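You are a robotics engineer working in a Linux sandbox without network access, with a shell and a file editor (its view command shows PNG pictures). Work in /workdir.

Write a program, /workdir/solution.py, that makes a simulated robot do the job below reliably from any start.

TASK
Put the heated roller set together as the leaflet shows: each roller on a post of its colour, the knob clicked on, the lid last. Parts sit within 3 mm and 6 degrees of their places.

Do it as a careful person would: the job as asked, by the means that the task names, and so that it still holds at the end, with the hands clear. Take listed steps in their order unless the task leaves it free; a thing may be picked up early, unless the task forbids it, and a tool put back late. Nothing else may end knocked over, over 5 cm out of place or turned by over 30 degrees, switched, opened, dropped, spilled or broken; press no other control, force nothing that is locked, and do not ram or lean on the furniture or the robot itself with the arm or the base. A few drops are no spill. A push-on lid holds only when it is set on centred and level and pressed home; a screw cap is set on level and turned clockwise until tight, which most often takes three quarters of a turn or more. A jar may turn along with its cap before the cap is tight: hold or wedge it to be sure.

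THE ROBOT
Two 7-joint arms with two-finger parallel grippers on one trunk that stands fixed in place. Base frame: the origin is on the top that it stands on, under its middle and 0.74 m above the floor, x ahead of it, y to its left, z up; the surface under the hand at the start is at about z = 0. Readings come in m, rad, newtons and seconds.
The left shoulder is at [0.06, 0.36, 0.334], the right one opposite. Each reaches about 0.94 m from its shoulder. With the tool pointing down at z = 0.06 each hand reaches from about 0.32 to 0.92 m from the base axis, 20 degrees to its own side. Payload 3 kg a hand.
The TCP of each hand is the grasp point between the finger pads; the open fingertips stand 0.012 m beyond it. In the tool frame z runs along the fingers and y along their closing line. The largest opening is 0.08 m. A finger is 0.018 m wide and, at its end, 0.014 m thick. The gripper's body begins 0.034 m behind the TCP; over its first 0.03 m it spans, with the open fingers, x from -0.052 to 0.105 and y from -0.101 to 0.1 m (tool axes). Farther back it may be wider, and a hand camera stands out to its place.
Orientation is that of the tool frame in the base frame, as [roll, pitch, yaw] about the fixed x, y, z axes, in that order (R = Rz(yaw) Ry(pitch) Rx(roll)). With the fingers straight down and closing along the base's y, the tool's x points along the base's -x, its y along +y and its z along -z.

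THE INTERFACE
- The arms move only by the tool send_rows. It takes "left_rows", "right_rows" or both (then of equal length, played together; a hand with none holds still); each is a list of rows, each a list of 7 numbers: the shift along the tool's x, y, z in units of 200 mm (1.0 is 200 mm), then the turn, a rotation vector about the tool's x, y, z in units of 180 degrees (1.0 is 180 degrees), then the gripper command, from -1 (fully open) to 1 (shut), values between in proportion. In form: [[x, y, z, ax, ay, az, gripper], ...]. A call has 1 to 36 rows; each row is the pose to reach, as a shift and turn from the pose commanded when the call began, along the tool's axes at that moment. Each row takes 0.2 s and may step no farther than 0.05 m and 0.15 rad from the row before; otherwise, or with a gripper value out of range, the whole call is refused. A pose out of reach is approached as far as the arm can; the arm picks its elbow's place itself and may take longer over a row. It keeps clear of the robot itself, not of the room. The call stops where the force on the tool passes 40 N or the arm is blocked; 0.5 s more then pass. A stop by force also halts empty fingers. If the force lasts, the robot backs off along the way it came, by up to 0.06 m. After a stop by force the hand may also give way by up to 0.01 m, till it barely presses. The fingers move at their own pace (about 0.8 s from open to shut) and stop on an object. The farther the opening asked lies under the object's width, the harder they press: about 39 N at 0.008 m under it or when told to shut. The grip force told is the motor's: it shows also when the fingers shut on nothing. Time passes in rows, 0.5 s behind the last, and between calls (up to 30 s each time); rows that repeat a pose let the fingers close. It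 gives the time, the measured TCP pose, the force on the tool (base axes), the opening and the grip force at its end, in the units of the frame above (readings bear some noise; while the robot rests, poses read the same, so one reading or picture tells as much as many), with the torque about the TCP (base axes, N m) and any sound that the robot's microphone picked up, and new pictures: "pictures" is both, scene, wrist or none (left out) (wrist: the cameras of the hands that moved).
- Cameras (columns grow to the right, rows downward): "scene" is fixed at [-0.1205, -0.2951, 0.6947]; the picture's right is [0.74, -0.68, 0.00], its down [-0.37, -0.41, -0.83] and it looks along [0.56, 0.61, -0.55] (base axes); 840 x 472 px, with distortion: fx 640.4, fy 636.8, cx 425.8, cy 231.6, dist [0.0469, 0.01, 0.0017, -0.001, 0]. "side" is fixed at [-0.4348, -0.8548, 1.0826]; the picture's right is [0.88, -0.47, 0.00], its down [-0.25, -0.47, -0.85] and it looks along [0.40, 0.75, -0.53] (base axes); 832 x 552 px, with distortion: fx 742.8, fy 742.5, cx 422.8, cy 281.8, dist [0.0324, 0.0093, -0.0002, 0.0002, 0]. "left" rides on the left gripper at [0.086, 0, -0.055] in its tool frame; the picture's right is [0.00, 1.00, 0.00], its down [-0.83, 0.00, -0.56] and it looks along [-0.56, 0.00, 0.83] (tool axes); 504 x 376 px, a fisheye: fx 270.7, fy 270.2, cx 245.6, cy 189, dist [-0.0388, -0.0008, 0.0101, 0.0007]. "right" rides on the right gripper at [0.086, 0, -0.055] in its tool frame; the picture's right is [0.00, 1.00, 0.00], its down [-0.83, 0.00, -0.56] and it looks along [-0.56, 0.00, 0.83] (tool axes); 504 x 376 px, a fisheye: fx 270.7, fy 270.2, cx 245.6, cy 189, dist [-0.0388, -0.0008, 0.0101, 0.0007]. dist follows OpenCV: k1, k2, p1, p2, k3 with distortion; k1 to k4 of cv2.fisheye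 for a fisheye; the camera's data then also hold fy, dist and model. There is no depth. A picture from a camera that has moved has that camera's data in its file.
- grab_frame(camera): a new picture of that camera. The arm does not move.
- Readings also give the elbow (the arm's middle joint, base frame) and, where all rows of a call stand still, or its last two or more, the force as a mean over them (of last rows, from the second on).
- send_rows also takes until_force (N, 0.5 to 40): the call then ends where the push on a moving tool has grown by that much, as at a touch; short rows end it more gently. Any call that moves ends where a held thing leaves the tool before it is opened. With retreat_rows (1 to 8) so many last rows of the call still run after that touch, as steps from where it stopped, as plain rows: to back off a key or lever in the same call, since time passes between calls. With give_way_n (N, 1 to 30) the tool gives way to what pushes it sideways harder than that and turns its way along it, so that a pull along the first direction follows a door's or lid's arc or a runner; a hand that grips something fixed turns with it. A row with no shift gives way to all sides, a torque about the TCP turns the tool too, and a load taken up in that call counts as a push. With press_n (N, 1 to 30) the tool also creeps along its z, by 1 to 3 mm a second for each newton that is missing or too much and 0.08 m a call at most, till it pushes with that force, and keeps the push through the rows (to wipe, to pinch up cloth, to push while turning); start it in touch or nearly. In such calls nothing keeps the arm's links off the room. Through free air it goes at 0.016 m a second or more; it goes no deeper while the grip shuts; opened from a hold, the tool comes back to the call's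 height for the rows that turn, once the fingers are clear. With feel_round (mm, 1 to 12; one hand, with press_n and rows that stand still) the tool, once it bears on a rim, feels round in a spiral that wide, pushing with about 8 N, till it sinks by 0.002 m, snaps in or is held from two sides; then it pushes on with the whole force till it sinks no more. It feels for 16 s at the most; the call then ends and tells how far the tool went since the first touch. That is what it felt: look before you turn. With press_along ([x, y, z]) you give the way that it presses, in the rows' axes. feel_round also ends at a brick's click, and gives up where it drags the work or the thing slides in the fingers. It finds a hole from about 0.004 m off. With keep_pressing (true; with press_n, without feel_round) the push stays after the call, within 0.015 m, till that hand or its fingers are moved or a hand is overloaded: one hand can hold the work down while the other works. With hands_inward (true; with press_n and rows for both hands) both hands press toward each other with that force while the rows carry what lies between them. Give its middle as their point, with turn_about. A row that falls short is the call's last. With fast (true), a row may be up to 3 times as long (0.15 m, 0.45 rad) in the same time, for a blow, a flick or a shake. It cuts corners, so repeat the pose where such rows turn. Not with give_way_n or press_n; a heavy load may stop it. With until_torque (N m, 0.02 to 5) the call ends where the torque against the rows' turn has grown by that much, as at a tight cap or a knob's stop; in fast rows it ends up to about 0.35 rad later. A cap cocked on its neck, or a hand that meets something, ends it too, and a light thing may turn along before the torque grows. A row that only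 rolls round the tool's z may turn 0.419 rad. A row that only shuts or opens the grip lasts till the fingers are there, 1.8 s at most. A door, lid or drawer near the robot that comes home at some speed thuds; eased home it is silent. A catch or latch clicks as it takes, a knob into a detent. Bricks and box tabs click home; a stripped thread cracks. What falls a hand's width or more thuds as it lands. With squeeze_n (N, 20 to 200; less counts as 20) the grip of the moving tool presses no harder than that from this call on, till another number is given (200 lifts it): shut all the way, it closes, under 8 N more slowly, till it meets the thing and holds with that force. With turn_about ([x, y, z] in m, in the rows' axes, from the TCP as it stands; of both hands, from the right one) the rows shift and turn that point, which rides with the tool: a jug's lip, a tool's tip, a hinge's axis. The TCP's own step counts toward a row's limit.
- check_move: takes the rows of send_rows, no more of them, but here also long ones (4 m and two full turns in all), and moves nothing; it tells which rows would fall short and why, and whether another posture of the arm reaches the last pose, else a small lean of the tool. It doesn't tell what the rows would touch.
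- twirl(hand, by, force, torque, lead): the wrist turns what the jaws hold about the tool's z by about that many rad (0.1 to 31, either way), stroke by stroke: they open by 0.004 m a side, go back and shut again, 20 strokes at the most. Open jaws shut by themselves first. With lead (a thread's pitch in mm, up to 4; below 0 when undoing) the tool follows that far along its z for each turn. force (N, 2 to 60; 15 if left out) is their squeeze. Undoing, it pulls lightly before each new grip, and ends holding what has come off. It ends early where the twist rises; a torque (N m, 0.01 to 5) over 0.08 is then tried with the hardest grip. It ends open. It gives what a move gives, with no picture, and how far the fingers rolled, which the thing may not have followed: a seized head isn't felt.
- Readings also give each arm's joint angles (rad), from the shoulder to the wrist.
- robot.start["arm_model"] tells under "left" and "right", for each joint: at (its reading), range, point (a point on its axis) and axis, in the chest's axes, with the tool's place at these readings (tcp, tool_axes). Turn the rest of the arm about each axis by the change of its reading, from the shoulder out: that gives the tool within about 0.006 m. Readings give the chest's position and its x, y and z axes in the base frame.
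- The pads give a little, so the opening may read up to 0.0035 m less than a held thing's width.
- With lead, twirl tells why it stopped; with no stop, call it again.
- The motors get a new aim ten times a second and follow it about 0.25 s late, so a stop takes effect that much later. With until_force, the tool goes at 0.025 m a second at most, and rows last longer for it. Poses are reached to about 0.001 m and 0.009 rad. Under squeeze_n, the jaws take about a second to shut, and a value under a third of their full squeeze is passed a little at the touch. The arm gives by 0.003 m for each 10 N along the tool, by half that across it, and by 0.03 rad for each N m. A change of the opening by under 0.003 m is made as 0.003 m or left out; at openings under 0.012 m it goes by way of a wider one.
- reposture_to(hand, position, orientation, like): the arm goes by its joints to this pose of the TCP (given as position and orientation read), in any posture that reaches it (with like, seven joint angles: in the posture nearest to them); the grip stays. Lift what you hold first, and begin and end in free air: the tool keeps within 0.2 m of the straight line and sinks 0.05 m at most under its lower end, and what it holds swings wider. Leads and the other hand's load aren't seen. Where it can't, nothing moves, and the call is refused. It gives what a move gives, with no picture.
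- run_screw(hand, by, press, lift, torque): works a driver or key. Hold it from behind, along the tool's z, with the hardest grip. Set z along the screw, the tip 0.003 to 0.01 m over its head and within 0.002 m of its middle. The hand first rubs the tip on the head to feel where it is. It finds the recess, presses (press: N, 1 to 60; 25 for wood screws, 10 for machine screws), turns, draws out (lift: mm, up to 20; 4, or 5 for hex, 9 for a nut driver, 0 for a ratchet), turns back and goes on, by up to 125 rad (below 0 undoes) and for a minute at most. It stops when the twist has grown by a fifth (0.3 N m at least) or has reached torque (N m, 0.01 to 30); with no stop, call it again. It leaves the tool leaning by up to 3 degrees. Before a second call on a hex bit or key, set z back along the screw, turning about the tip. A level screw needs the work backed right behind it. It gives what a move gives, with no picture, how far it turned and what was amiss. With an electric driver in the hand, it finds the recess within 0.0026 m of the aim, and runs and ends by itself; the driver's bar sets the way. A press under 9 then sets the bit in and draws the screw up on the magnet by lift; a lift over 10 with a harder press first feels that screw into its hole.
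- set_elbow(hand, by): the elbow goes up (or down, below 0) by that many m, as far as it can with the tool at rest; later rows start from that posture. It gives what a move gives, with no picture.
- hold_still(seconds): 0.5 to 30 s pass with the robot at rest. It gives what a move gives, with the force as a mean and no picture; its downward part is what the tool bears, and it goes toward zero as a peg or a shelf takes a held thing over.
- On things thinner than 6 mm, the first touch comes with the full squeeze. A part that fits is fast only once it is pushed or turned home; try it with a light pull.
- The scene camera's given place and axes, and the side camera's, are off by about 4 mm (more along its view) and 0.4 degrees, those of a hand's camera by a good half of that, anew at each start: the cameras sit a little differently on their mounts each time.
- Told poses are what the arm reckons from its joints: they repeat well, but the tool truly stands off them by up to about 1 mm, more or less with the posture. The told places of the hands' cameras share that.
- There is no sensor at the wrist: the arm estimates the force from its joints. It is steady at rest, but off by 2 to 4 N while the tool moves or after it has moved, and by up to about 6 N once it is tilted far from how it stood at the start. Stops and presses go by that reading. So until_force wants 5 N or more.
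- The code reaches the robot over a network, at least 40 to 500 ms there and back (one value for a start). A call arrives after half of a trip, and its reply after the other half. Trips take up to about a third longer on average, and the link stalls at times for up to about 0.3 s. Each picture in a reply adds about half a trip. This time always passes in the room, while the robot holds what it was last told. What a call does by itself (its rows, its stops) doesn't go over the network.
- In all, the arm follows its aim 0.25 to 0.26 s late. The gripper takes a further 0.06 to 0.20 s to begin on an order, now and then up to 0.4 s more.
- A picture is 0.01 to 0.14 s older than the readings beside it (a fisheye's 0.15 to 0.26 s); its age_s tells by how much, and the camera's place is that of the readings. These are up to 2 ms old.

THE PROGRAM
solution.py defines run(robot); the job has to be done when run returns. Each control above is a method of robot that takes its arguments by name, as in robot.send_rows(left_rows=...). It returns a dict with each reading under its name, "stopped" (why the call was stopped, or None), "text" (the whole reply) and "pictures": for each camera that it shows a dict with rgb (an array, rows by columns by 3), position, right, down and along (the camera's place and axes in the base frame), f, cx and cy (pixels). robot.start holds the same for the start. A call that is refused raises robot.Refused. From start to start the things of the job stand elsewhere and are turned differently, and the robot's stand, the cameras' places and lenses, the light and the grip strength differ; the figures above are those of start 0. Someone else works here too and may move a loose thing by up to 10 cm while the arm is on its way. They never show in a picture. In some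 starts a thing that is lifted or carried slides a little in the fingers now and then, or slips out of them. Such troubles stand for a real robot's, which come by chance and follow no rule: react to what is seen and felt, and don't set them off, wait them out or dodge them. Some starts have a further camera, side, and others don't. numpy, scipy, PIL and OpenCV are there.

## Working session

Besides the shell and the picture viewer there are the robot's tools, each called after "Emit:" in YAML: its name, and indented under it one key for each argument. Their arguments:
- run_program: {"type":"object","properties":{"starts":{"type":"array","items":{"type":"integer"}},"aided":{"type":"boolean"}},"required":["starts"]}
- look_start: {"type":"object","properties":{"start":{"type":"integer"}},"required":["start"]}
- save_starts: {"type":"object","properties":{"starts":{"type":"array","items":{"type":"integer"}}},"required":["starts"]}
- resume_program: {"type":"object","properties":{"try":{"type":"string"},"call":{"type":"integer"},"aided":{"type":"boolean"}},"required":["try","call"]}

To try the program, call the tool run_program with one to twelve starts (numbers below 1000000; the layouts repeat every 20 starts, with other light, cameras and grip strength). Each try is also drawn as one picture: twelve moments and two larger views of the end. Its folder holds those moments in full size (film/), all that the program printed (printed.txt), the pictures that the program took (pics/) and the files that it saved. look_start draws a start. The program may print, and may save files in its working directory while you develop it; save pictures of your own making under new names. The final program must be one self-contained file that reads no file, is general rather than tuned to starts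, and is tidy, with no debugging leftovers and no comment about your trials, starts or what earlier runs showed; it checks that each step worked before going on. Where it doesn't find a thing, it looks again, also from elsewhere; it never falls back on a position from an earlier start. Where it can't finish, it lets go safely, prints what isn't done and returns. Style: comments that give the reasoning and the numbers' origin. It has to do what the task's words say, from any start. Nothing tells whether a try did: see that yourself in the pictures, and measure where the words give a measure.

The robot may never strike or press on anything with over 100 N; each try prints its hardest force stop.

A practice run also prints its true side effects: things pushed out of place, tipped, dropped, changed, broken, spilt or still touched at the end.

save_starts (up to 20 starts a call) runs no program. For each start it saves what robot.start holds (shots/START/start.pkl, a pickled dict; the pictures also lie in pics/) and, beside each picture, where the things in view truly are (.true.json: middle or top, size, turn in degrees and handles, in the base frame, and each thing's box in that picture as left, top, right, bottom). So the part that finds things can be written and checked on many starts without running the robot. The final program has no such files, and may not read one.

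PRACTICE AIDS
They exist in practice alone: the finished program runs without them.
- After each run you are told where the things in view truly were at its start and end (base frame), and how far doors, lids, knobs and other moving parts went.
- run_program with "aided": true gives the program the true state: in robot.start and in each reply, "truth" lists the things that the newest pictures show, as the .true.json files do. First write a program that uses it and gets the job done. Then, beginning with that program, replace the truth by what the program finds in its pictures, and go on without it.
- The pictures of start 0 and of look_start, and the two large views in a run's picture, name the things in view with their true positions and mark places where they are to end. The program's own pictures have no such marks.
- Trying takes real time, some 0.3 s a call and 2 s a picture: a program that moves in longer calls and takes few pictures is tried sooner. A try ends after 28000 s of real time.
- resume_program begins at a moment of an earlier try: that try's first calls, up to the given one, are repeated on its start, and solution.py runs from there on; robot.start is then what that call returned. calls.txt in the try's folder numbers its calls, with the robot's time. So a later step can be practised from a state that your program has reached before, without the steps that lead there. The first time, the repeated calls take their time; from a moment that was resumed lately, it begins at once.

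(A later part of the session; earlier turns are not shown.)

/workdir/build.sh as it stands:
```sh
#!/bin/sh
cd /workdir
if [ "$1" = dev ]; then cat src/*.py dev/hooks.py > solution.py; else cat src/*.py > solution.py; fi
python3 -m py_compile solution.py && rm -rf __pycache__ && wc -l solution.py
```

```bash
cd /workdir; cat src/f_job.py
```

```text
# ------------------------------------------------------------------ what is where

def lookout(azimuth, radius, spin, lean, z=0.26):
    """A pose of the hand round the shoulder, in degrees and m."""
    out = np.array([np.cos(azimuth * DEG), np.sin(azimuth * DEG), 0])
    return pose(SHOULDER * (1, 1, 0) + radius * out + z * UP, hand_axes((azimuth + spin) * DEG, lean * DEG))


# The first sweep sees all that the arm works on from two sides; the others are for what it misses.
SWEEPS = [[lookout(azimuth, 0.35, 0, 30) for azimuth in (50, 20, -10, -40)],
          [lookout(azimuth, 0.44, 0, 10, 0.24) for azimuth in (-50, -15, 20, 55)],
          [lookout(azimuth, 0.36, spin, 10, 0.24)
           for azimuth, spin in ((40, -90), (0, -90), (-35, -90), (-35, 90), (5, 90))]]
HOME = lookout(-20, 0.36, -15, 15)
# With the wrist flipped, the upright hand gets 0.1 m nearer to the shoulder, but it can't rise far.
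FLIPPED_HOME = lookout(-30, 0.33, 180, 12, 0.15)

# How far off a pose may be: of a part that was seen before, one that is only guessed (both keep to
# what they stand on), one that may lean on something, and one in the fingers (tool axes; the pads
# fix y and two turns, and a slide goes along z or about y).
SEEN = spread((2, 2, 0.2), (0.2, 0.2, 4))
GUESSED = spread((8, 8, 0.2), (0.2, 0.2, 25))
TUMBLED = spread((10, 10, 12), (25, 25, 25))
HELD = spread((1.5, 0.7, 3), (0.5, 2.5, 0.7))

SPOT_RADII = (0.36, 0.46, 0.56)    # from the shoulder: the farther out, the more the hand can lean back

# A match has a support of about 1. Things that merely lie alike get up to 0.5.
SURE, LIKELY = 0.72, 0.55


class Scene:
    """What the program knows of the table."""

    def __init__(self, base):
        self.base = base
        self.fixed = [base, Thing(LEAFLET, base.T)]
        self.board = self.plank((-900, -900), (900, 900))    # until the parts show its size
        self.parts = []
        self.spots = []    # bare places to set a part down on
        self.clicked = False

    def plank(self, low, high):
        solid = Solid(box((low[0], high[0]), (low[1], high[1]), (-60, -BASE_HEIGHT / MM)))
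        return Thing(Kind("board", [solid]), self.base.T)

    def others(self, *parts):
        return [thing for thing in self.fixed + self.parts if thing not in parts]

    def relief(self, *without):
        return Relief([piece for thing in self.others(*without) + [self.board] for piece in thing.pieces])

    def in_seat(self, part, seat):
        """Within the task's 3 mm and 6 degrees."""
        for twin in part.kind.twins:
            off = twist_of(inverse(seat) @ part.T @ twin)
            if length(off[:3]) < 3 * MM and length(off[3:5] if part.kind.round else off[3:]) < 6 * DEG:
                return part.kind is not KNOB or self.clicked
        return False

    def left_to_do(self):
        """The empty seats in the leaflet's order, and the loose parts."""
        seats, loose = [], list(self.parts)
        for kind, seat in SEATS:
            seated = [part for part in loose if part.kind is kind and self.in_seat(part, self.base.T @ seat)]
            if seated:
                loose.remove(seated[0])
            else:
                seats.append((kind, self.base.T @ seat))
        return seats, loose

    def missing(self, kind):
        return sum(other is kind for other, _ in SEATS) - sum(part.kind is kind for part in self.parts)

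    def match(self, part, views, doubt):
        """Fit a copy of the part to the views. Gives its support, the copy, and how many points
        of its outline were in view."""
        copy = Thing(part.kind, part.T)
        share, seen = fit(copy, views, self.others(part), pose(part.centre), doubt)
        return share / part.kind.shown, copy, seen

    def settle(self, kind, T, views, doubt):
        """The best match near a pose, and its score, in which a glimpse counts for little. An outline
        can catch on the wrong edge, so a poor match is tried again turned, and from a little aside."""
        def attempt(T):
            support, part, seen = self.match(Thing(kind, T), views, doubt)
            return support * seen / (seen + 20), part

        tries, middle = [attempt(T)], pose(moved(T, kind.centre))
        if not kind.looks_round(T):
            tries += [attempt(middle @ pose(axes=turn(z=yaw * DEG)) @ inverse(middle) @ T) for yaw in (45, 90, 135)]
        score, part = max(tries, key=first)
        if 0.25 < score < 0.9:
            tries += [attempt(shifted(part.T, x * MM, y * MM)) for x, y in ((0, 0), (7, 0), (-7, 0), (0, 7), (0, -7))]
        return max(tries, key=first)

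    def candidates(self, kind, views):
        """Scored matches in groups from likely to unlikely: in a seat, standing, fallen over, and at last
        leaning or come down on other parts or on the posts. A freer pose has to match better."""
        yield [self.settle(kind, seat, views, SEEN) for other, seat in self.left_to_do()[0] if other is kind]
        floor = Relief([self.board.pieces[0], self.base.pieces[0]]).heights(CELLS)
        for rests, lifts, doubt, fee in ((kind.rests[:1], [0], GUESSED, 0), (kind.rests[1:], [0], GUESSED, 0.05),
                                         (kind.rests, [0, 0.03, 0.06], TUMBLED, 0.15)):
            count = self.missing(kind) + (9 if kind is LID else 3)    # white is common
            poses = [place @ rest for rest in rests for lift in lifts
                     for place in likely_places(kind, rest, views, floor + lift, self.others(), count)]
            yield [(score - fee, part) for score, part in (self.settle(kind, T, views, doubt) for T in poses)]

    def accept(self, found, least, views):
        for score, part in sorted(found, key=first, reverse=True):
            apart = all(length(part.centre - other.centre) > 0.02 for other in self.parts)
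            if score > least and apart and self.missing(part.kind):
                self.parts.append(part)
                if part.kind is TIN:
                    read_label(part, views)

    def update(self, views, least):
        """Check the known parts against the views and look for the others. Tells whether all are found."""
        matches = [self.match(part, views, SEEN) for part in self.parts]
        # A part stays where it was unless it should show there and doesn't; even then that place has a start.
        keep = 0.4 if self.missing(LID) else SURE    # a lid that has come down may veil it
        self.parts = [part for support, part, seen in matches if support > keep or seen < 20]
        for kind in (PURPLE, TEAL, ORANGE, TIN, LID, CLIP, KNOB):    # the plainest to see come first
            found = [(support + 0.12, part) for support, part, _ in matches if part.kind is kind]
            for group in self.candidates(kind, views) if self.missing(kind) else []:
                found += group
                self.accept(found, SURE, views)
                if not self.missing(kind):
                    break
            self.accept(found, least, views)
        return len(self.parts) == len(SEATS)

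    def lay_out(self, views):
        """Note the board that the set is laid out on, and bare spots on it and beside it."""
        to_base = inverse(self.base.T)
        corners = np.vstack([moved(to_base @ thing.T, thing.kind.corners) for thing in self.parts + [self.base]]) / MM
        self.board = self.plank(corners.min(0) - 25, corners.max(0) + 25)    # its margin
        self.fixed += [Thing(TAB, part.T) for part in self.parts if part.kind is CLIP]
        relief = Relief(self.board.pieces)
        patch = np.dstack(np.meshgrid(*[np.linspace(-0.04, 0.04, 27)] * 2, [0])).reshape(27, 27, 3)
        for azimuth, radius in itertools.product(range(-60, 61, 8), SPOT_RADII):
            spot = lookout(azimuth, radius, 0, 0, 0)[:3, 3]
            under = relief.heights(spot + patch)
            if np.ptp(under) > 3 * MM:
                continue
            # Beside the board the camera has to show a bare table: no colour varies there.
            samples = (view.sample("tint", spot + patch, []) for view in views)
            if under.min() > 3 * MM or any(free.all() and values.std() < 0.04 for values, free in samples):
                self.spots.append(spot + under.mean() * UP)

    def roomiest_spots(self, relief, count=1):
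        """The best free spots at each distance from the shoulder."""
        def clutter(spot):
            near = sum(relief.heights(spot, margin) - spot[2] for margin in (0.03, 0.06, 0.12))
            return near + 0.2 * length(spot - self.base.centre)

        free = [spot for spot in self.spots if relief.heights(spot, 0.03) < spot[2] + 3 * MM]
        rings = [[spot for spot in free if abs(length((spot - SHOULDER)[:2]) - radius) < MM] for radius in SPOT_RADII]
        return [spot for ring in rings for spot in sorted(ring, key=clutter)[:count]]

    def wanted(self):
        """The parts to go on with, and their seat. What has come down on the base goes first, to no seat."""
        ((kind, seat), *_), loose = self.left_to_do()
        strays = [part for part in loose if part.kind is not LID and self.lies_on_base(part)]
        parts = [part for part in loose if part.kind is kind]
        if not parts:
            raise Trouble(f"a {kind.name} is missing")
        return (strays, None) if strays else (parts, seat)

    def in_the_way(self, part, barred):
        """The nearest loose parts, as many as have to go for the part to be gripped; the decisive one first."""
        gaps = {other: length(moved(other.T, other.kind.points) - part.centre).min()
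                for other in self.left_to_do()[1] if other is not part}
        near = [other for other in sorted(gaps, key=gaps.get) if gaps[other] < 0.11]    # within the hand's span
        for count in range(len(near) + 1):
            if np.isfinite(take_costs(part, self.relief(part, *near[:count]), barred)[1]).any():
                return near[:count][::-1]
        return []

    def next_move(self, barred):
        """A part into the next seat; failing that, to a spot on the way; failing that, a neighbour aside."""
        parts, seat = self.wanted()
        reliefs = [(part, self.relief(part)) for part in parts]

        def best(count):
            return cheapest(plan(part, seat, relief, self.roomiest_spots(relief, count), barred)
                            for part, relief in reliefs)

        move = best(0)
        if not move or move.cost > STOP_COST + 6:    # a second grip has its cost too
            move = cheapest([move, best(1)]) or best(4)
        for part in [] if move else parts:
            for other in self.in_the_way(part, barred):
                clear = 0.12 + length(other.kind.corners[:, :2]).max()
                spots = [spot for spot in self.roomiest_spots(self.relief(), 4) if length(spot - part.centre) > clear]
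                move = move or plan(other, None, self.relief(other), spots, barred)
        return move

    def lies_on_base(self, part):
        return np.all(np.abs(moved(inverse(self.base.T), part.centre)[:2]) < BASE.corners.max(0)[:2])


# ------------------------------------------------------------------ the job

# Rounds of seating a part, with a look before each: how far short of its seat it may stop, and the
# shifts to try if it stops sooner, in mm. The seats have about 1 mm of play and rims of 6 mm or more.
SEARCH = [(limit, [(0, 0)] + [(r * np.cos(a), r * np.sin(a)) for a in np.array(angles) * DEG])
          for limit, r, angles in ((3, 1.0, (90, 270, 0, 180)), (4, 1.7, (45, 225, 135, 315)),
                                   (4, 2.6, range(0, 360, 45)))]
PATIENCE = 9    # setbacks in a row after which the job is left as it is


class Job:
    def __init__(self, robot):
        self.robot = robot
        self.arm = Arm(robot, "left")
        # The camera's told place and the tool's disagree by a millimetre or so, differently as the
        # hand turns. So the camera is reckoned from the tool, by a mount that is calibrated later.
        camera = robot.start["pictures"]["left"]
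        axes = Rotation.from_matrix(np.transpose([camera[name] for name in ("right", "down", "along")]))
        self.mount = inverse(self.arm.tool) @ pose(camera["position"], axes.as_matrix())
        self.gains = np.ones(3)
        self.scene = None
        self.barred = []      # tool poses that didn't work out
        self.part = None      # what is in the fingers,
        self.held = None      # its pose in them,
        self.origin = None    # and where it was taken from
        self.setbacks = 0     # since the last move that went well

    # -------------------------------------------------------------- getting about and looking

    def route(self, target):
        """The way up and across to over the target."""
        arm = self.arm
        relief = self.scene.relief(self.part) if self.scene else Relief([])
        load = moved(self.held, self.part.kind.points) if self.part else None
        return flight(arm.tool, target, arm.flipped, relief, arm.width, load)

    def fly(self, target):
        self.arm.travel(self.route(target))

    def go_home(self, flipped=False):
        """Go home and take a fresh posture. That swings the hand, so it is done over the open
        table or, where a twisted arm can't get there, from as high up as it gets."""
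        arm = self.arm
        home = FLIPPED_HOME if arm.flipped else HOME
        routes = [self.route(home) + [home]] + [[lifted(arm.tool, z)] * 2 for z in (0.24, 0.2, 0.16, 0.12)]
        route = next(filter(arm.reaches, routes), None)
        if not route:
            raise Trouble("the hand can't rise")
        arm.travel(route)
        arm.reposture(FLIPPED_HOME if flipped else HOME, flipped)

    def look(self):
        return View(self.arm.picture(), self.arm.tool, self.arm.width, self.mount, self.gains)

    def look_from(self, T):
        self.fly(T)
        self.arm.go(T)
        return self.look()

    def sweep(self, poses):
        if self.arm.twisted:
            self.go_home()
        ordered = min(poses, poses[::-1], key=lambda poses: length(poses[0][:3, 3] - self.arm.tool[:3, 3]))
        return [self.look_from(T) for T in ordered]

    def find_base(self):
        """Find the base by its coloured rings, and calibrate the camera's mount and colours on it."""
        views = []
        for poses in SWEEPS:
            views += self.sweep(poses)
            floor = np.full(CELLS.shape[:2], BASE_HEIGHT + 10 * MM)    # on the table or on a board
            bases = [Thing(BASE, T) for T in likely_places(BASE, np.eye(4), views, floor, [], 3)]
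            doubt = spread((10, 10, 10), (0.1, 0.1, 5))
            shares = [fit(base, views, [], base.T, doubt, (8, 6, 4, 3))[0] for base in bases]
            if bases and max(shares) > 0.45:
                break
        else:
            raise Trouble("the base isn't to be seen")
        base = bases[np.argmax(shares)]
        # Seen from opposite sides, the mount's error (given as about 2 mm and 0.25 degrees) shows.
        over = base.T[:3, 3] + (0.02, 0, 0.13)
        views += [self.look_from(pose(over + (0, y, 0), hand_axes(yaw * DEG, lean * DEG)))
                  for y, yaw, lean in ((-0.03, -90, 0), (0, 0, 25), (0.05, 90, 10))]
        share, _ = fit(base, views, [], base.T, spread((5, 5, 3), (0.1, 0.1, 2)), (7, 5, 4, 3, 2, 2),
                       mount=spread((3, 3, 3), (0.3, 0.3, 0.3)))
        if share < 0.6:
            raise Trouble("the base isn't as the leaflet shows it")
        self.mount = inverse(views[0].tool) @ views[0].T
        gains = colour_gains(base, views)
        self.gains = self.gains * gains
        for view in views:
            view.balance(gains)
        return base, views

    def survey(self, least=1, views=()):
        """Look over the table in at least so many sweeps, and in more while something is missing or unsure."""
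        views = list(views)
        for count, poses in enumerate(SWEEPS, 1):
            if count > 1 or not views:
                views += self.sweep(poses)
            last = count == len(SWEEPS)
            if (last or count >= least) and self.scene.update(views, LIKELY if last else SURE):
                break
        return views

    def reaches(self, move, relief, whole=True):
        """Ask the arm about the way to the part, and on to its place, and up from there."""
        arm, (pick, put) = self.arm, move.ends
        poses = flight(arm.tool, pick, arm.flipped, relief, move.width) + [pick]
        if whole:
            load = moved(inverse(move.grip), move.part.kind.points)
            poses += flight(pick, put, arm.flipped, relief, move.width, load) + [put]
        return arm.reaches(poses + [lifted(poses[-1], 0.13)])

    def regular_move(self):
        """The planner's best move that the arm agrees to."""
        for _ in range(6):
            move = self.scene.next_move(self.barred)
            if not move:
                return None
            relief = self.scene.relief(move.part)
            for afresh in (self.arm.twisted, True):
                if afresh:
                    self.go_home()
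                if self.reaches(move, relief):
                    return move
            self.barred.append(move.ends[self.reaches(move, relief, whole=False)])

    def rough_move(self):
        """Any way to get a wanted part into the open, in either posture."""
        for flipped in (False, True):
            self.go_home(flipped)
            spots = self.scene.roomiest_spots(self.scene.relief())[:1]
            for part, spot in itertools.product(self.scene.wanted()[0], spots):
                relief = self.scene.relief(part)
                for grip, width in rough_grips(part, relief, self.barred):
                    if self.reaches(Move(part, grip, width, part.T), relief, whole=False):
                        for move in rough_moves(part, grip, width, relief, spot):
                            if self.reaches(move, relief):
                                return move
        raise Trouble(f"no {self.scene.wanted()[0][0].kind.name} can be gripped")

    # -------------------------------------------------------------- handling

    def pick(self, move):
        """Look from just over the part, since it or its neighbours may have been moved, and grip it."""
        arm, scene, part = self.arm, self.scene, move.part
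        aim = move.ends[0]
        self.fly(aim)
        arm.opening = move.width + APPROACH_GAP
        bottom = moved(aim, hand_points(arm.opening))[:, 2].min()
        arm.go(shifted(aim, z=max(35 * MM, 0.09 - bottom)))    # a roller on the board is 0.074 m high
        view = self.look()
        support, found, _ = scene.match(part, [view], SEEN)
        if support < (0.5 if self.setbacks < 2 else 0.35):
            scene.parts.remove(part)
            raise Trouble(f"the {part.kind.name} isn't where it was")
        for other in [] if self.setbacks else scene.left_to_do()[1]:
            if other is not part and length(other.centre - part.centre) < 0.16:
                support, _, seen = scene.match(other, [view], SEEN)
                if support < 0.45 and seen > 40:
                    raise Trouble(f"a {other.kind.name} isn't where it was")
        part.T = found.T
        if part.kind is TIN and read_label(part, [view]):
            raise Trouble("the tin has its label on another side")
        aim = part.T @ move.grip
        arm.go(shifted(aim, z=arm.tool[2, 3] - aim[2, 3]))
        if arm.feel(aim, 8, 3 * MM) and arm.tool[2, 3] > aim[2, 3] + 3 * MM:
            self.barred.append(aim)
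            raise Trouble(f"the hand met something beside the {part.kind.name}")
        arm.grip(0)
        if not (8 * MM if move.rough else move.width - 4 * MM) < arm.width < move.width + 2 * MM:    # the pads give
            arm.grip(max(arm.width, move.width) + RELEASE_GAP)
            raise Trouble(f"the fingers didn't close on the {part.kind.name}")
        arm.holding = arm.width
        # The pads centre and square the part; the rest of the hand's error stays in the grip.
        off = twist_of(inverse(arm.tool) @ aim) * (1, 0, 1, 0, 1, 0)
        self.part, self.held, self.origin = part, twist(off) @ inverse(move.grip), part.T

    def hover(self, place):
        """Bring the held part to over whatever stands in its place, high enough for one that has slid."""
        depth = -self.scene.relief(self.part).room([place], self.part.kind.points, 3 * MM)[0]
        self.arm.go(shifted(place @ inverse(self.held), z=max(depth, 0) + 10 * MM))

    def aim_at(self, place):
        """Look at the held part and at the base in one picture, so that the camera's errors
        drop out. Gives the tool's pose with the part at its place."""
        arm, scene, part = self.arm, self.scene, self.part
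        view = self.look()
        part.T = arm.tool @ self.held
        doubt = HELD * (0.5, 1, 1, 0.1, 0.1, 1) if part.kind is LID else HELD    # the lid hangs level by its weight
        if fit(part, [view], scene.others(part), arm.tool, doubt, (12, 8, 5, 3, 2))[0] > 0.5 * part.kind.shown:
            self.held = inverse(arm.tool) @ part.T
        base = Thing(BASE, scene.base.T)
        doubt = spread((1, 1, 0.3), (0.05, 0.05, 0.1))
        if fit(base, [view], scene.parts, pose(place[:3, 3]), doubt, (4, 3, 2))[0] > 0.5:
            place = base.T @ inverse(scene.base.T) @ place
        return place @ inverse(self.held)

    def seat(self, place):
        """Feel the held part home, shifting it a little where it stops short."""
        arm = self.arm
        for limit, shifts in SEARCH:
            self.hover(place)
            goal = self.aim_at(place)
            for x, y in np.multiply(shifts, MM):
                arm.go(shifted(goal, x, y, arm.tool[2, 3] - goal[2, 3]))
                for force in (6, 14):
                    arm.feel(shifted(goal, x, y, -5 * MM), force, 2 * MM)
                    if arm.tool[2, 3] < goal[2, 3] + limit * MM:
                        self.part.T = place
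                        return
                arm.go(shifted(arm.tool, z=4 * MM))
        self.barred.append(goal)
        raise Trouble(f"the {self.part.kind.name} doesn't go home")

    def click(self, knob):
        """Press the knob until it is heard to snap on, with the shut fingertips since it would slide in
        the grip. The palm lies along the row of rollers. A stop comes late, so longer steps press
        harder than the 40 N that can be asked for; up to 45 N may be needed."""
        arm = self.arm
        top = moved(knob.T, (KNOB.corners[:, 2].max() + 12 * MM) * UP)    # the tips stand 12 mm beyond the TCP
        top = min((pose(top, self.scene.base.T[:3, :3] @ hand_axes(yaw, 0)) for yaw in (0, np.pi)),
                  key=lambda T: abs(bearings(T)[1]))
        self.fly(top)
        arm.grip(0)
        arm.go(shifted(top, z=10 * MM))
        for force, step in ((15, 2), (25, 1), (34, 1), (40, 1.5), (40, 3)):
            arm.feel(shifted(top, z=-20 * MM), force, step * MM)
            if arm.clicked:
                break
        arm.go(shifted(arm.tool, z=40 * MM), 10 * MM)

    def set_down(self, place):
        arm, scene = self.arm, self.scene
        self.hover(place)
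        goal = place @ inverse(self.held)
        touched = arm.feel(shifted(goal, z=-18 * MM), 6, 2 * MM)    # the table is 12 mm under the board
        if not touched or arm.tool[2, 3] > goal[2, 3] + 8 * MM:
            scene.spots = [spot for spot in scene.spots if length(spot - place[:3, 3]) > 0.05]
            raise Trouble(f"the {self.part.kind.name} can't stand there")
        # A touch that comes early means that the part has slid down in the fingers.
        self.part.T = shifted(place, z=min(arm.tool[2, 3] - goal[2, 3] + 1 * MM, 0))

    def let_go(self):
        arm = self.arm
        arm.grip(arm.width + 1 * MM + RELEASE_GAP)
        self.part = None
        arm.go(shifted(arm.tool, z=40 * MM), 10 * MM)

    def carry_out(self, move):
        arm, scene, part = self.arm, self.scene, move.part
        self.pick(move)
        self.fly(move.place @ inverse(self.held))
        arm.clicked = False
        (self.seat if move.final else self.set_down)(move.place)
        self.let_go()
        if move.final and part.kind is KNOB:
            if not arm.clicked:
                self.click(part)
            scene.clicked = arm.clicked
            if not arm.clicked:
                raise Trouble("the knob doesn't click on")
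        if move.rough:
            raise Trouble(f"the {part.kind.name} was only just got into the open, and may lie any way")
        if scene.match(part, [self.look()], SEEN)[0] < 0.45:
            raise Trouble(f"the {part.kind.name} didn't stay as it was put")

    def recover(self):
        """Get the hand empty and clear. A held part goes back to where it was taken from, or if that
        has failed, straight down until it rests."""
        arm = self.arm
        if self.part:
            arm.grip(0)
            origin, self.origin = self.origin, None
            if arm.width < 3 * MM:
                self.scene.parts.remove(self.part)
                self.part = None
            elif origin is None:
                arm.feel(shifted(arm.tool, z=-arm.tool[2, 3]), 6, 3 * MM)
                self.part.T = arm.tool @ self.held
                self.let_go()
            else:
                self.fly(origin @ inverse(self.held))
                self.set_down(origin)
                self.let_go()
        self.go_home()
        arm.grip(0.05)

    # -------------------------------------------------------------- the order of work

    def prepare(self):
        other = Arm(self.robot, "right")    # it waits on its own side
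        other.go(pose((0.42, -0.40, max(other.tool[2, 3], 0.33)), DOWN), 40 * MM)
        base, views = self.find_base()
        self.scene = Scene(base)
        views = self.survey(2, views)
        if len(self.scene.parts) < len(SEATS):    # it may have been moved between two pictures
            views = self.survey(2)
        self.scene.lay_out(views)

    def advance(self):
        """Make one move toward filling the next seat. What goes wrong twice running is then tried otherwise."""
        move = self.regular_move() or self.rough_move()
        try:
            self.carry_out(move)
        except Trouble:
            self.barred += move.ends[:1] if self.setbacks else []
            raise
        self.setbacks = 0

    def work(self):
        prepared = troubled = checked = False
        for _ in range(6 * len(SEATS)):
            try:
                if troubled:
                    self.recover()
                    if self.setbacks > PATIENCE:
                        return
                if not prepared:
                    self.prepare()
                elif troubled:
                    self.survey(self.setbacks)
                prepared, troubled = True, False
                seats = self.scene.left_to_do()[0]
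                if len(seats) < 2 and not checked:    # see that all is in place, before the lid and with it
                    self.survey()
                    checked = True
                elif seats:
                    checked = False
                    self.advance()
                else:
                    return
            except (Trouble, self.robot.Refused) as trouble:
                print("Setback:", trouble)
                troubled = True
                self.setbacks += 1
                if self.setbacks > PATIENCE + 3:    # even letting go keeps failing
                    return


def run(robot):
    job = Job(robot)
    job.work()
    try:
        job.go_home()
    except (Trouble, robot.Refused) as trouble:
        print("The hand stays where it is:", trouble)
    left = [kind.name for kind, _ in (job.scene.left_to_do()[0] if job.scene else SEATS)]
    print("Not done: " + ", ".join(left) if left else "The set is together.")
```

```bash
cd /workdir; cat res.sh; echo ----; cat dev/resume.py; echo ----; cat tmp/res.py; echo ----; cat dev/hooks.py; ls runs | tail -30; tail -n 30 solution.py
```

```text
#!/bin/sh
cd /workdir; ./build.sh dev; echo "RUN, CALL = '$1', $2" >> solution.py; cat dev/resume.py tmp/res.py >> solution.py
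----

ALL = {k.name: k for k in (PURPLE, TEAL, ORANGE, CLIP, KNOB, TIN, LID, BASE, LEAFLET, TAB)}
def restore(job, run, call):
    with open('/workdir/runs/%s/looks.pkl' % run, 'rb') as f:
        while True:
            d = pickle.load(f)
            if d['n'] == call: break
    fixed = [Thing(ALL[n], T) for n, T in d['fixed']]
    sc = job.scene = Scene(fixed[0]); sc.fixed = fixed; sc.parts = [Thing(ALL[n], T) for n, T in d['parts']]
    sc.spots = d['spots']; sc.board = sc.plank(d['board'].min(0) / MM, d['board'].max(0) / MM); sc.clicked = d['clicked']
    job.mount = d['mount']; job.gains = d.get('gains', np.ones(3)); job.arm.opening = job.arm.width; NCALL[0] = call
    if d['load']:
        job.part, job.held = sc.parts[d['load'][0]], d['load'][1]; job.arm.opening = 0; job.arm.holding = job.arm.width; job.origin = job.part.T
----

def _prepare(job):
    restore(job, RUN, CALL)
    job.survey(1)
Job.prepare = _prepare
DROPS = None
----


# ---- development hooks (not part of the final program)
import builtins, pickle, time, traceback
LOG = open('log.txt', 'w')
def log(*a): builtins.print(*a, file=LOG, flush=True)
def print(*a): log('PRINT #%d' % NCALL[0], *a); builtins.print(*a)
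np.set_printoptions(precision=1, suppress=True, linewidth=200)
def tw(T): return twist_of(T) * ([1000] * 3 + [1 / DEG] * 3)
def wrap(cls, name, after=None, before=None):
    f = getattr(cls, name) if cls else globals()[name]
    def g(*a, **k):
        s = before(*a, **k) if before else None
        r = f(*a, **k)
        if after: after(r, s, *a, **k)
        return r
    setattr(cls, name, g) if cls else globals().__setitem__(name, g)
NCALL = [0]; RAWFIT = fit
class Proxy:
    def __init__(s, r): s._r = r; s.start = r.start; s.Refused = r.Refused
    def __getattr__(s, n):
        f = getattr(s._r, n)
        def g(**k):
            NCALL[0] += 1; r = f(**k)
            if n == 'check_move' and 'every row is in reach' not in r['text']: log('  CHECK', r['text'].partition('(row')[2][:110])
            if n == 'reposture_to': log('  REPOSTURE', r['left_joint angles'])
            if n == 'send_rows' and r['stopped'] and ('until_force' not in k or 'left the' in r['stopped']): log('STOPPED #%d' % NCALL[0], r['stopped'], r['left_position'], r['left_width'], r['text'].partition('heard')[2][:60])
            return r
        return g
def _send(r, s, arm, poses, **o):
    e = arm.tool[:3, 3] - poses[-1][:3, 3]
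    log('  #%d t%.0f n%d' % (NCALL[0], arm.reply['clock'], len(poses)), arm.tool[:3, 3] * 1000, 'err', e * 1000, 'w%.1f' % (arm.width * 1000), 'F', np.array(arm.reply[arm.side + '_contact_force']), 'q', np.array(arm.reply[arm.side + '_joint angles'][2:]), o or '', 'STOP' if r else '', arm.reply['text'].partition('heard')[2][:40].strip())
wrap(Arm, 'send', _send)
def _state(job):
    sc = job.scene
    return dict(n=NCALL[0], tool=job.arm.tool, width=job.arm.width, mount=job.mount, gains=job.gains, fixed=[(t.kind.name, t.T) for t in sc.fixed] if sc else [], parts=[(t.kind.name, t.T) for t in sc.parts] if sc else [],
                load=job.part and (sc.parts.index(job.part), job.held), spots=sc and sc.spots, board=sc and sc.board.kind.corners, clicked=sc and sc.clicked)
def _look(v, s, job):
    stage = (['other'] + [f.name for f in traceback.extract_stack() if f.name in ('survey', 'find_base', 'pick', 'aim_at', 'carry_out')])[-1]
    p = job.arm.reply['pictures']['left']
    pic = dict({k: p[k] for k in ('f', 'fy', 'cx', 'cy', 'dist')}, png=cv2.imencode('.png', np.uint8(p['rgb']))[1].tobytes())
    pickle.dump(dict(_state(job), stage=stage, pic=pic), open('looks.pkl', 'ab'))
wrap(Job, 'look', _look)
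def _fit(r, T0, thing, views, others, frame, *a, **k):
    names = [f.name for f in traceback.extract_stack()]
    if 'update' not in names:
        log('    fit', thing.kind.name, '%.2f %d' % (r[0] / thing.kind.shown, r[1]), 'at', thing.T[:3, 3] * 1000, 'by', tw(inverse(frame) @ thing.T @ inverse(T0) @ frame))
wrap(None, 'fit', _fit, lambda thing, *a, **k: thing.T)
def _parts(r, t, sc, views, least):
    log('PARTS', r, '%.1fs' % (time.process_time() - t), len(views))
    loose = sc.left_to_do()[1]
    for p in sc.parts:
        q = Thing(p.kind, p.T); sh, n = RAWFIT(q, views, sc.others(p), pose(p.centre), SEEN, (2,))
        log('    part', p.kind.name, p.centre * 1000, 'tilt %.0f yaw %.0f' % (np.arccos(np.clip(p.T[2, 2], -1, 1)) / DEG, np.arctan2(p.T[1, 0], p.T[0, 0]) / DEG), '%.2f %d' % (sh / p.kind.shown, n), 'loose' if p in loose else 'seated')
wrap(Scene, 'update', _parts, lambda *a: time.process_time())
def _lean(T): return 'yaw %.0f lean %.0f' % (sum(bearings(T)) / DEG, np.arctan2(T[2, 0], -T[2, 2]) / DEG)
def _move(m, t, sc, *a):
    if not m: return log('MOVE-NONE #%d' % NCALL[0])
    log('MOVE #%d' % NCALL[0], m.part.kind.name, (m.part.centre * 1000).round(), _lean(m.ends[0]), '->', (moved(m.place, m.part.kind.centre) * 1000).round(), _lean(m.ends[1]), 'final' if m.final else 'STAGE', 'cost %.1f w%.0f' % (m.cost, m.width * 1000), 'tcp', (m.grip[:3, 3] * 1000).round(), '%.1fs' % (time.process_time() - t))
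wrap(Scene, 'next_move', _move, lambda *a: time.process_time())
wrap(Job, 'rough_move', lambda m, t, job: (log('ROUGH flipped', job.arm.flipped), _move(m, t, job.scene)), lambda *a: time.process_time())
wrap(Job, 'find_base', lambda r, s, job: log('BASE', tw(r[0].T), 'mount', tw(inverse(pose([.086,0,-.055],Rotation.from_matrix(np.array([[0,1,0],[-.8274,0,-.5617],[-.5617,0,.8274]]).T).as_matrix())) @ job.mount)))
wrap(Scene, 'lay_out', lambda r, s, sc, v: log('SPOTS', len(sc.spots)))
import os
START = int(os.getcwd().rpartition('start')[2]) if 'start' in os.getcwd() else 0
RNG = np.random.default_rng(START)
DROPS = {1: (('purple', 'teal', 'orange'), .3, 4), 2: (('clip',), .5, 4), 3: (('knob', 'tin'), .5, 4), 4: (('lid',), 1, 1)}.get(START // 1000)
_fly = Job.fly; NDROP = [0]
def fly(job, target):
    caller = traceback.extract_stack()[-2].name
    if not (DROPS and job.part and caller == 'carry_out' and job.part.kind.name.split()[0] in DROPS[0] and NDROP[0] < DROPS[2] and RNG.random() < DROPS[1]):
        return _fly(job, target)
    NDROP[0] += 1; arm = job.arm; route = job.route(target)
    up = line(arm.tool, route[0], .02); on = [T for a, b in zip(route, route[1:]) for T in line(a, b, .03)]
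    if RNG.random() < .35: poses, k = up, min(len(up) - 1, 1)
    else:
        arm.go(route[0]); k = RNG.integers(len(on))
        if k > 20: arm.send(on[:k - 10]); on, k = on[k - 10:], 10
        poses = on[:k + 4]
    rows = arm.rows(poses)
    for row in rows['left_rows'][k:]: row[6] = float(np.clip(1 - (arm.width + .008) / .04, -1, 1))
    arm.read(job.robot.send_rows(**rows))
    log('DROP #%d' % NCALL[0], job.part.kind.name, 'at', poses[min(k + 1, len(poses) - 1)][:3, 3] * 1000, _lean(arm.tool), arm.reply['text'].partition('heard')[2][:20].strip())
    arm.holding = None; arm.send([arm.tool] * 3) if False else None
    arm.opening = arm.width; arm.send([arm.tool] * 3); arm.opening = 0
    raise Trouble('the part slipped out of the fingers')
Job.fly = fly
_advance = Job.advance
class Done(BaseException): pass
def advance(job):
    if DROPS and START < 4000:
        seats, loose = job.scene.left_to_do()
        if not any(k.name.split()[0] in DROPS[0] for k, _ in seats) and len(job.scene.parts) == 19 and not any(job.scene.lies_on_base(p) for p in loose):
            job.survey()
            if not any(k.name.split()[0] in DROPS[0] for k, _ in job.scene.left_to_do()[0]): raise Done
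    _advance(job)
Job.advance = advance
_run = run
def run(robot):
    t = time.time(); import os; log('CWD', os.getcwd(), robot.start['pictures']['left']['f'])
    try: _run(Proxy(robot))
    except Done: print('STAGE DONE, drops', NDROP[0])
    except Exception: log(traceback.format_exc()); builtins.print(traceback.format_exc()[-600:])
    log('END calls', NCALL[0], 'cpu %.0f real %.0f' % (time.process_time(), time.time() - t))
028_start4011
029_start4011
030_start46
030_start47
030_start48
030_start49
030_start50
030_start51
030_start52
030_start53
030_start54
030_start55
030_start56
030_start57
031_start1013
031_start1014
031_start2015
031_start2016
031_start2017
031_start2018
031_start3019
031_start3020
031_start3021
031_start4022
031_start4023
031_start4024
032_start4023
033_start1013
034_start1013
035_start1014
            if not any(k.name.split()[0] in DROPS[0] for k, _ in job.scene.left_to_do()[0]): raise Done
    _advance(job)
Job.advance = advance
_run = run
def run(robot):
    t = time.time(); import os; log('CWD', os.getcwd(), robot.start['pictures']['left']['f'])
    try: _run(Proxy(robot))
    except Done: print('STAGE DONE, drops', NDROP[0])
    except Exception: log(traceback.format_exc()); builtins.print(traceback.format_exc()[-600:])
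    log('END calls', NCALL[0], 'cpu %.0f real %.0f' % (time.process_time(), time.time() - t))
RUN, CALL = {1014: ('031_start1014', 279), 1013: ('031_start1013', 140)}[START]

ALL = {k.name: k for k in (PURPLE, TEAL, ORANGE, CLIP, KNOB, TIN, LID, BASE, LEAFLET, TAB)}
def restore(job, run, call):
    with open('/workdir/runs/%s/looks.pkl' % run, 'rb') as f:
        while True:
            d = pickle.load(f)
            if d['n'] == call: break
    fixed = [Thing(ALL[n], T) for n, T in d['fixed']]
    sc = job.scene = Scene(fixed[0]); sc.fixed = fixed; sc.parts = [Thing(ALL[n], T) for n, T in d['parts']]
    sc.spots = d['spots']; sc.board = sc.plank(d['board'].min(0) / MM, d['board'].max(0) / MM); sc.clicked = d['clicked']
    job.mount = d['mount']; job.gains = d.get('gains', np.ones(3)); job.arm.opening = job.arm.width; NCALL[0] = call
    if d['load']:
        job.part, job.held = sc.parts[d['load'][0]], d['load'][1]; job.arm.opening = 0; job.arm.holding = job.arm.width; job.origin = job.part.T

def _prepare(job):
    restore(job, RUN, CALL)
    job.survey(1)
Job.prepare = _prepare
DROPS = None
```

```bash
cd /workdir; cp -r src tmp/src_036; ./res.sh 031_start1013 140; cat runs/034_start1013/printed.txt | head -30; sed -n 136,143p runs/031_start1013/calls.txt | cut -c1-200; head -5 runs/034_start1013/calls.txt | cut -c1-200
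```

```text
1571 solution.py
Setback: the fingers didn't close on the purple roller
Setback: the fingers didn't close on the purple roller
Setback: the fingers didn't close on the purple roller
Setback: no purple roller can be gripped
Setback: no purple roller can be gripped
Setback: no purple roller can be gripped
Setback: no purple roller can be gripped
Setback: no purple roller can be gripped
Setback: no purple roller can be gripped
Setback: no purple roller can be gripped
Not done: purple roller, teal roller, teal roller, teal roller, teal roller, orange roller, orange roller, orange roller, orange roller, clip, clip, clip, clip, knob, tin, lid
136 333.7 s reposture_to
137 335.1 s send_rows
138 337.4 s send_rows
139 338.3 s send_rows
140 339.1 s send_rows
141 342.3 s send_rows
142 343.1 s send_rows
143 343.9 s send_rows
1 3.8 s send_rows
2 6.8 s send_rows
3 7.7 s send_rows
4 8.5 s send_rows
5 11.6 s send_rows
```

Emit:
resume_program:
  try: "031_start1013"
  call: 140

```text
start 1013: the program ran to its end; ended at 1558 s after 593 calls; force stops 0; side effects: none; picture: runs/036_start1013/film.png
truly, at the start (base frame, m): large heated roller middle [0.225, 0.182, 0.043], turned -90.0 degrees; large heated roller middle [0.297, 0.251, 0.043], turned -90.0 degrees; large heated roller middle [0.441, 0.32, 0.043], turned -90.0 degrees; large heated roller middle [0.441, 0.182, 0.043], turned -90.0 degrees; medium heated roller middle [0.225, 0.32, 0.043], turned -90.0 degrees; medium heated roller middle [0.297, 0.182, 0.043], turned -90.0 degrees; medium heated roller middle [0.369, 0.251, 0.043], turned -90.0 degrees; medium heated roller middle [0.441, 0.251, 0.043], turned -90.0 degrees; small heated roller middle [0.225, 0.251,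 0.043], turned -90.0 degrees; small heated roller middle [0.297, 0.32, 0.043], turned -90.0 degrees; small heated roller middle [0.369, 0.32, 0.043], turned -90.0 degrees; small heated roller middle [0.369, 0.182, 0.043], turned -90.0 degrees; claw clip middle [0.24, 0.59, 0.035], turned -90.0 degrees; claw clip middle [0.24, 0.53, 0.035], turned -90.0 degrees; claw clip middle [0.24, 0.47, 0.035], turned -90.0 degrees; claw clip middle [0.24, 0.41, 0.035], turned -90.0 degrees
truly, at the end (base frame, m): large heated roller middle [0.465, 0.493, 0.083], turned -30.0 degrees; large heated roller middle [0.465, 0.541, 0.083], turned -2.0 degrees; large heated roller middle [0.465, 0.446, 0.083], turned -102.0 degrees; large heated roller middle [0.465, 0.588, 0.083], turned -8.0 degrees; medium heated roller middle [0.423, 0.447, 0.083], turned -87.0 degrees; medium heated roller middle [0.422, 0.494, 0.083], turned 6.0 degrees; medium heated roller middle [0.422, 0.541, 0.083], turned -27.0 degrees; medium heated roller middle [0.422, 0.588, 0.083], turned -39.0 degrees; small heated roller middle [0.384, 0.494, 0.083], turned -55.0 degrees; small heated roller middle [0.384, 0.541, 0.083], turned -77.0 degrees; small heated roller middle [0.384, 0.447, 0.083], turned 107.0 degrees; small heated roller middle [0.384, 0.588, 0.083], turned -35.0 degrees; claw clip middle [0.469, 0.4, 0.075], turned -180.0 degrees; claw clip middle [0.439, 0.4, 0.075], turned 180.0 degrees; claw clip middle [0.41, 0.4, 0.075], turned 180.0 degrees; claw clip middle [0.379, 0.4, 0.075], turned 0.0 degrees
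Setback: the part slipped out of the fingers
Setback: the purple roller was only just got into the open, and may lie any way
Setback: the orange roller was only just got into the open, and may lie any way
Setback: the part slipped out of the fingers
The set is together.
```

View /workdir/runs/036_start1013/film.png

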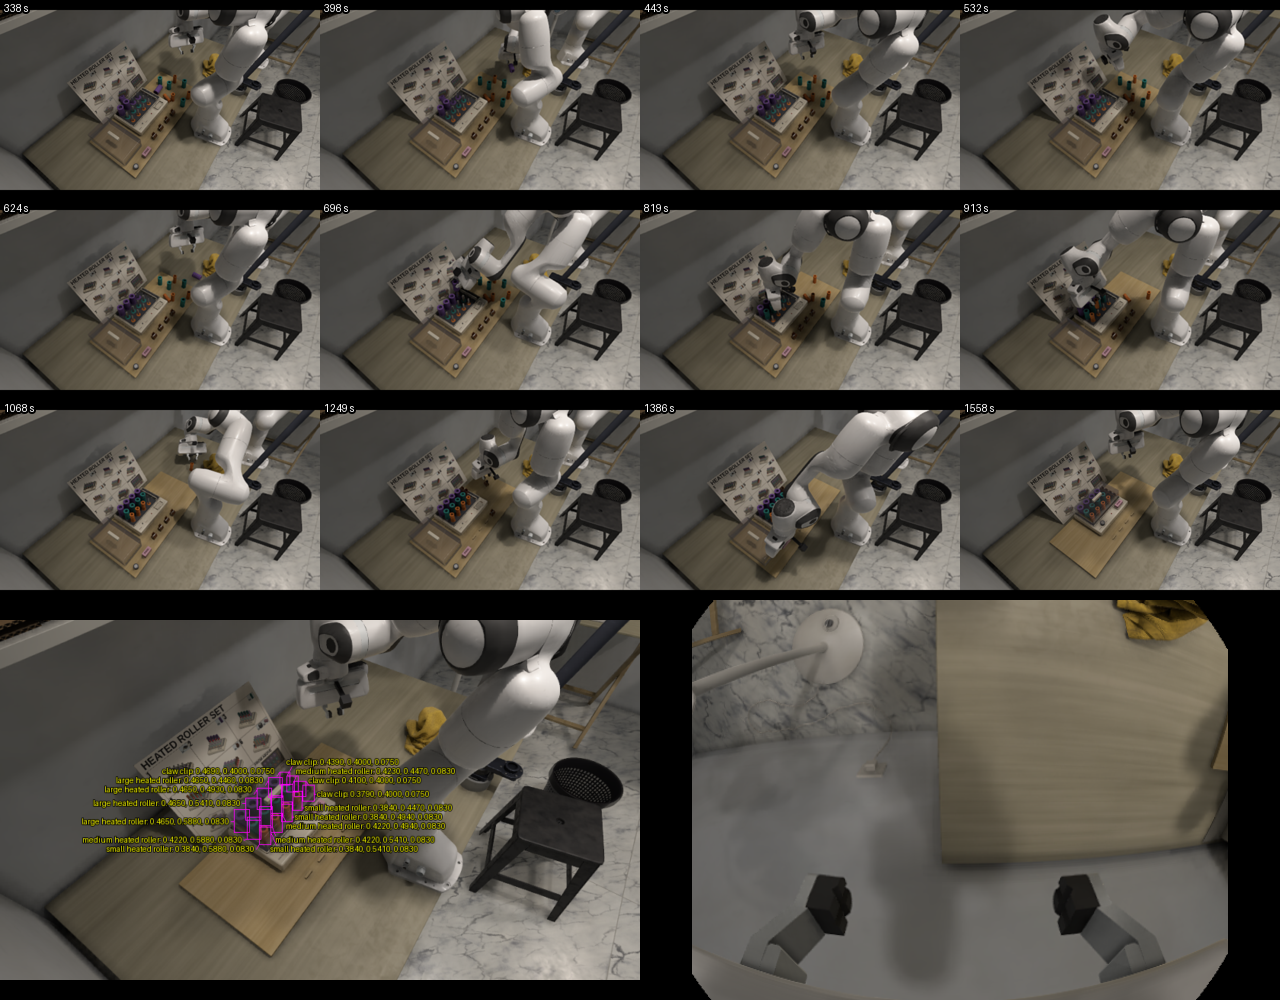

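```bash
cd /workdir; grep -E "PRINT|MOVE|ROUGH|STOPPED|END" runs/036_start1013/log.txt | cut -c1-170 | head -60
```

```text
MOVE #152 purple roller [414. 310.  31.] yaw 96 lean -0 -> [343.  -2.  18.] yaw -52 lean 0 STAGE cost 19.6 w35 tcp [-8. -2. 44.] 3.5s
MOVE #167 purple roller [343.  -2.  18.] yaw -52 lean 50 -> [465. 494.  84.] yaw 60 lean -40 final cost 8.4 w35 tcp [-5. -1. 59.] 2.2s
MOVE-NONE #185
ROUGH flipped False
MOVE #190 purple roller [531. 505.  36.] yaw 0 lean -0 -> [240.  48.  36.] yaw 0 lean -0 STAGE cost 0.0 w35 tcp [-18.  -1.  63.] 1.8s
STOPPED #197 stopped in row 4 (left hand): the held thing left the tool; the commanded pose is now the measured one [0.53, 0.505, 0.1391] 0.0 
PRINT #197 Setback: the part slipped out of the fingers
MOVE-NONE #243
ROUGH flipped False
MOVE #248 purple roller [529. 505.  37.] yaw 0 lean -0 -> [240.  48.  36.] yaw -0 lean -0 STAGE cost 0.0 w38 tcp [-19.  -1.  -0.] 1.9s
PRINT #260 Setback: the purple roller was only just got into the open, and may lie any way
MOVE #289 purple roller [271.  46.  18.] yaw -3 lean 45 -> [465. 447.  84.] yaw 60 lean -45 final cost 9.9 w35 tcp [-3.  0. 56.] 1.3s
MOVE #305 teal roller [441. 251.  44.] yaw -25 lean -1 -> [422. 588.  84.] yaw 30 lean -0 final cost 0.0 w29 tcp [ 0.  0. 57.] 5.2s
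MOVE #325 teal roller [369. 251.  43.] yaw -19 lean 5 -> [422. 541.  84.] yaw 45 lean 5 final cost 3.2 w29 tcp [ 0. -0. 57.] 3.7s
MOVE #341 teal roller [297. 182.  44.] yaw -47 lean 5 -> [422. 494.  84.] yaw 45 lean 5 final cost 4.9 w29 tcp [ 0. -0. 57.] 2.7s
MOVE #357 teal roller [225. 320.  44.] yaw -33 lean 40 -> [422. 447.  84.] yaw -30 lean 40 final cost 16.0 w29 tcp [ 4. -3. 59.] 1.9s
MOVE #373 orange roller [369. 182.  44.] yaw -41 lean 5 -> [384. 588.  84.] yaw 15 lean 5 final cost 0.1 w24 tcp [ 0. -0. 57.] 5.5s
MOVE #389 orange roller [297. 319.  44.] yaw -13 lean 25 -> [384. 541.  84.] yaw -0 lean 25 final cost 3.1 w24 tcp [ 2. -0. 57.] 3.5s
MOVE #405 orange roller [225. 251.  44.] yaw -36 lean 30 -> [384. 494.  84.] yaw -0 lean 30 final cost 5.5 w24 tcp [ 1. -1. 56.] 2.4s
MOVE-NONE #421
ROUGH flipped False
MOVE #426 orange roller [330. 332.  25.] yaw 75 lean -0 -> [378. 191.  25.] yaw 75 lean -0 STAGE cost 0.0 w65 tcp [-7.  0. 31.] 1.7s
PRINT #438 Setback: the orange roller was only just got into the open, and may lie any way
MOVE #455 orange roller [378. 192.  25.] yaw -202 lean -25 -> [343.  -2.  31.] yaw -52 lean 65 STAGE cost 19.2 w24 tcp [-7.  0. 56.] 1.7s
MOVE #476 orange roller [343.  -2.  31.] yaw -67 lean 0 -> [384. 447.  84.] yaw -0 lean -0 final cost 1.0 w24 tcp [ 0.  0. 57.] 1.5s
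MOVE #493 clip [242. 589.  36.] yaw 87 lean 15 -> [469. 399.  77.] yaw -0 lean 15 final cost 5.0 w19 tcp [-2.  0. 50.] 4.5s
MOVE #512 clip [241. 530.  36.] yaw 96 lean 30 -> [398. 237.  37.] yaw -20 lean 30 STAGE cost 14.3 w19 tcp [ 2.  0. 45.] 9.0s
MOVE #526 clip [398. 237.  37.] yaw -20 lean 0 -> [439. 400.  77.] yaw -0 lean -0 final cost 1.5 w19 tcp [ 0.  0. 50.] 2.9s
MOVE #543 clip [241. 470.  36.] yaw 92 lean 40 -> [398. 237.  37.] yaw -20 lean 40 STAGE cost 18.0 w19 tcp [-3.  0. 45.] 5.6s
MOVE #557 clip [398. 237.  37.] yaw -20 lean 0 -> [409. 400.  77.] yaw -0 lean -0 final cost 1.5 w19 tcp [ 0.  0. 50.] 2.1s
MOVE #574 clip [240. 410.  36.] yaw 1 lean 30 -> [398. 237.  37.] yaw -20 lean 30 STAGE cost 24.1 w26 tcp [ 0.  9. 36.] 2.7s
MOVE #588 clip [398. 237.  37.] yaw -110 lean 5 -> [379. 400.  76.] yaw -0 lean 5 final cost 2.0 w19 tcp [ 0.  0. 46.] 1.1s
MOVE #606 knob [220. 766.  21.] yaw 4 lean -10 -> [328. 575.  61.] yaw -0 lean -10 final cost 4.2 w26 tcp [-1. -0. 21.] 1.2s
MOVE #630 tin [220. 680.  26.] yaw 2 lean -5 -> [398. 237.  26.] yaw -20 lean -5 STAGE cost 15.6 w52 tcp [-1.  0. 29.] 2.5s
MOVE #645 tin [398. 237.  26.] yaw -20 lean 10 -> [328. 425.  66.] yaw -0 lean 10 final cost 5.6 w52 tcp [ 1.  0. 29.] 1.1s
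STOPPED #654 stopped in row 6 (left hand): the held thing left the tool; the commanded pose is now the measured one [0.399, 0.2361, 0.1421] 0.0258 
PRINT #654 Setback: the part slipped out of the fingers
MOVE #671 tin [398. 237.  26.] yaw -21 lean 10 -> [328. 425.  66.] yaw -0 lean 10 final cost 5.6 w52 tcp [ 1.  0. 29.] 1.1s
MOVE #700 lid [385. 727.  59.] yaw 1 lean 0 -> [424. 495.  99.] yaw 90 lean 0 final cost 0.8 w16 tcp [ 0.  0. 89.] 1.0s
PRINT #733 The set is together.
END calls 733 cpu 170 real 1462
```

```bash
cd /workdir; for b in 02 03; do for d in runs/${b}*_start*; do s=${d##*start}; if [ $s -lt 1000 ]; then cat $d/printed.txt 2>/dev/null | grep -E "Setback|Not done|Error" | sed "s/^/${d##*/} /"; fi; done; done | cut -c1-140 | tail -60; grep -l Traceback runs/*/log.txt runs/*/printed.txt 2>/dev/null | tail; python3 -m pyflakes src/*.py 2>&1 | head -3
```

```text
020_start34 Setback: the purple roller isn't where it was
022_start36 Setback: the part slipped out of the fingers
022_start36 Setback: the part slipped out of the fingers
022_start36 Setback: the part slipped out of the fingers
022_start36 Setback: the fingers didn't close on the tin
022_start36 Setback: the arm fell short
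022_start36 Setback: the arm fell short
022_start36 Setback: the arm fell short
022_start36 Setback: the arm fell short
022_start36 Not done: tin, lid
022_start39 Setback: the part slipped out of the fingers
022_start39 Setback: the part slipped out of the fingers
022_start39 Setback: the tin doesn't go home
022_start39 Setback: the tin doesn't go home
022_start39 Setback: the fingers didn't close on the tin
022_start42 Setback: the part slipped out of the fingers
022_start42 Setback: the part slipped out of the fingers
022_start43 Setback: the part slipped out of the fingers
022_start43 Setback: no clip can be gripped
022_start43 Setback: no clip can be gripped
022_start43 Setback: no clip can be gripped
022_start43 Setback: no clip can be gripped
022_start43 Setback: no clip can be gripped
022_start43 Setback: no clip can be gripped
022_start43 Not done: clip, knob, tin, lid
022_start45 Setback: the purple roller isn't where it was
023_start36 Not done: tin, lid
024_start43 Not done: clip, knob, tin, lid
025_start43 Not done: clip, knob, tin, lid
026_start43 Setback: the arm fell short
026_start43 Setback: the fingers didn't close on the clip
030_start47 Setback: the purple roller isn't where it was
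030_start47 Setback: the part slipped out of the fingers
030_start47 Setback: the part slipped out of the fingers
030_start49 Setback: the purple roller isn't where it was
030_start49 Setback: the part slipped out of the fingers
030_start52 Setback: the part slipped out of the fingers
030_start52 Setback: the part slipped out of the fingers
030_start53 Setback: the purple roller isn't where it was
030_start54 Setback: the purple roller isn't where it was
030_start57 Setback: the part slipped out of the fingers
runs/009_start20/printed.txt
runs/009_start21/printed.txt
runs/010_start22/printed.txt
runs/010_start23/printed.txt
runs/010_start24/printed.txt
runs/010_start25/printed.txt
runs/010_start26/printed.txt
runs/010_start27/printed.txt
runs/018_start1/printed.txt
runs/028_start4011/printed.txt
python3.13: No module named pyflakes
```

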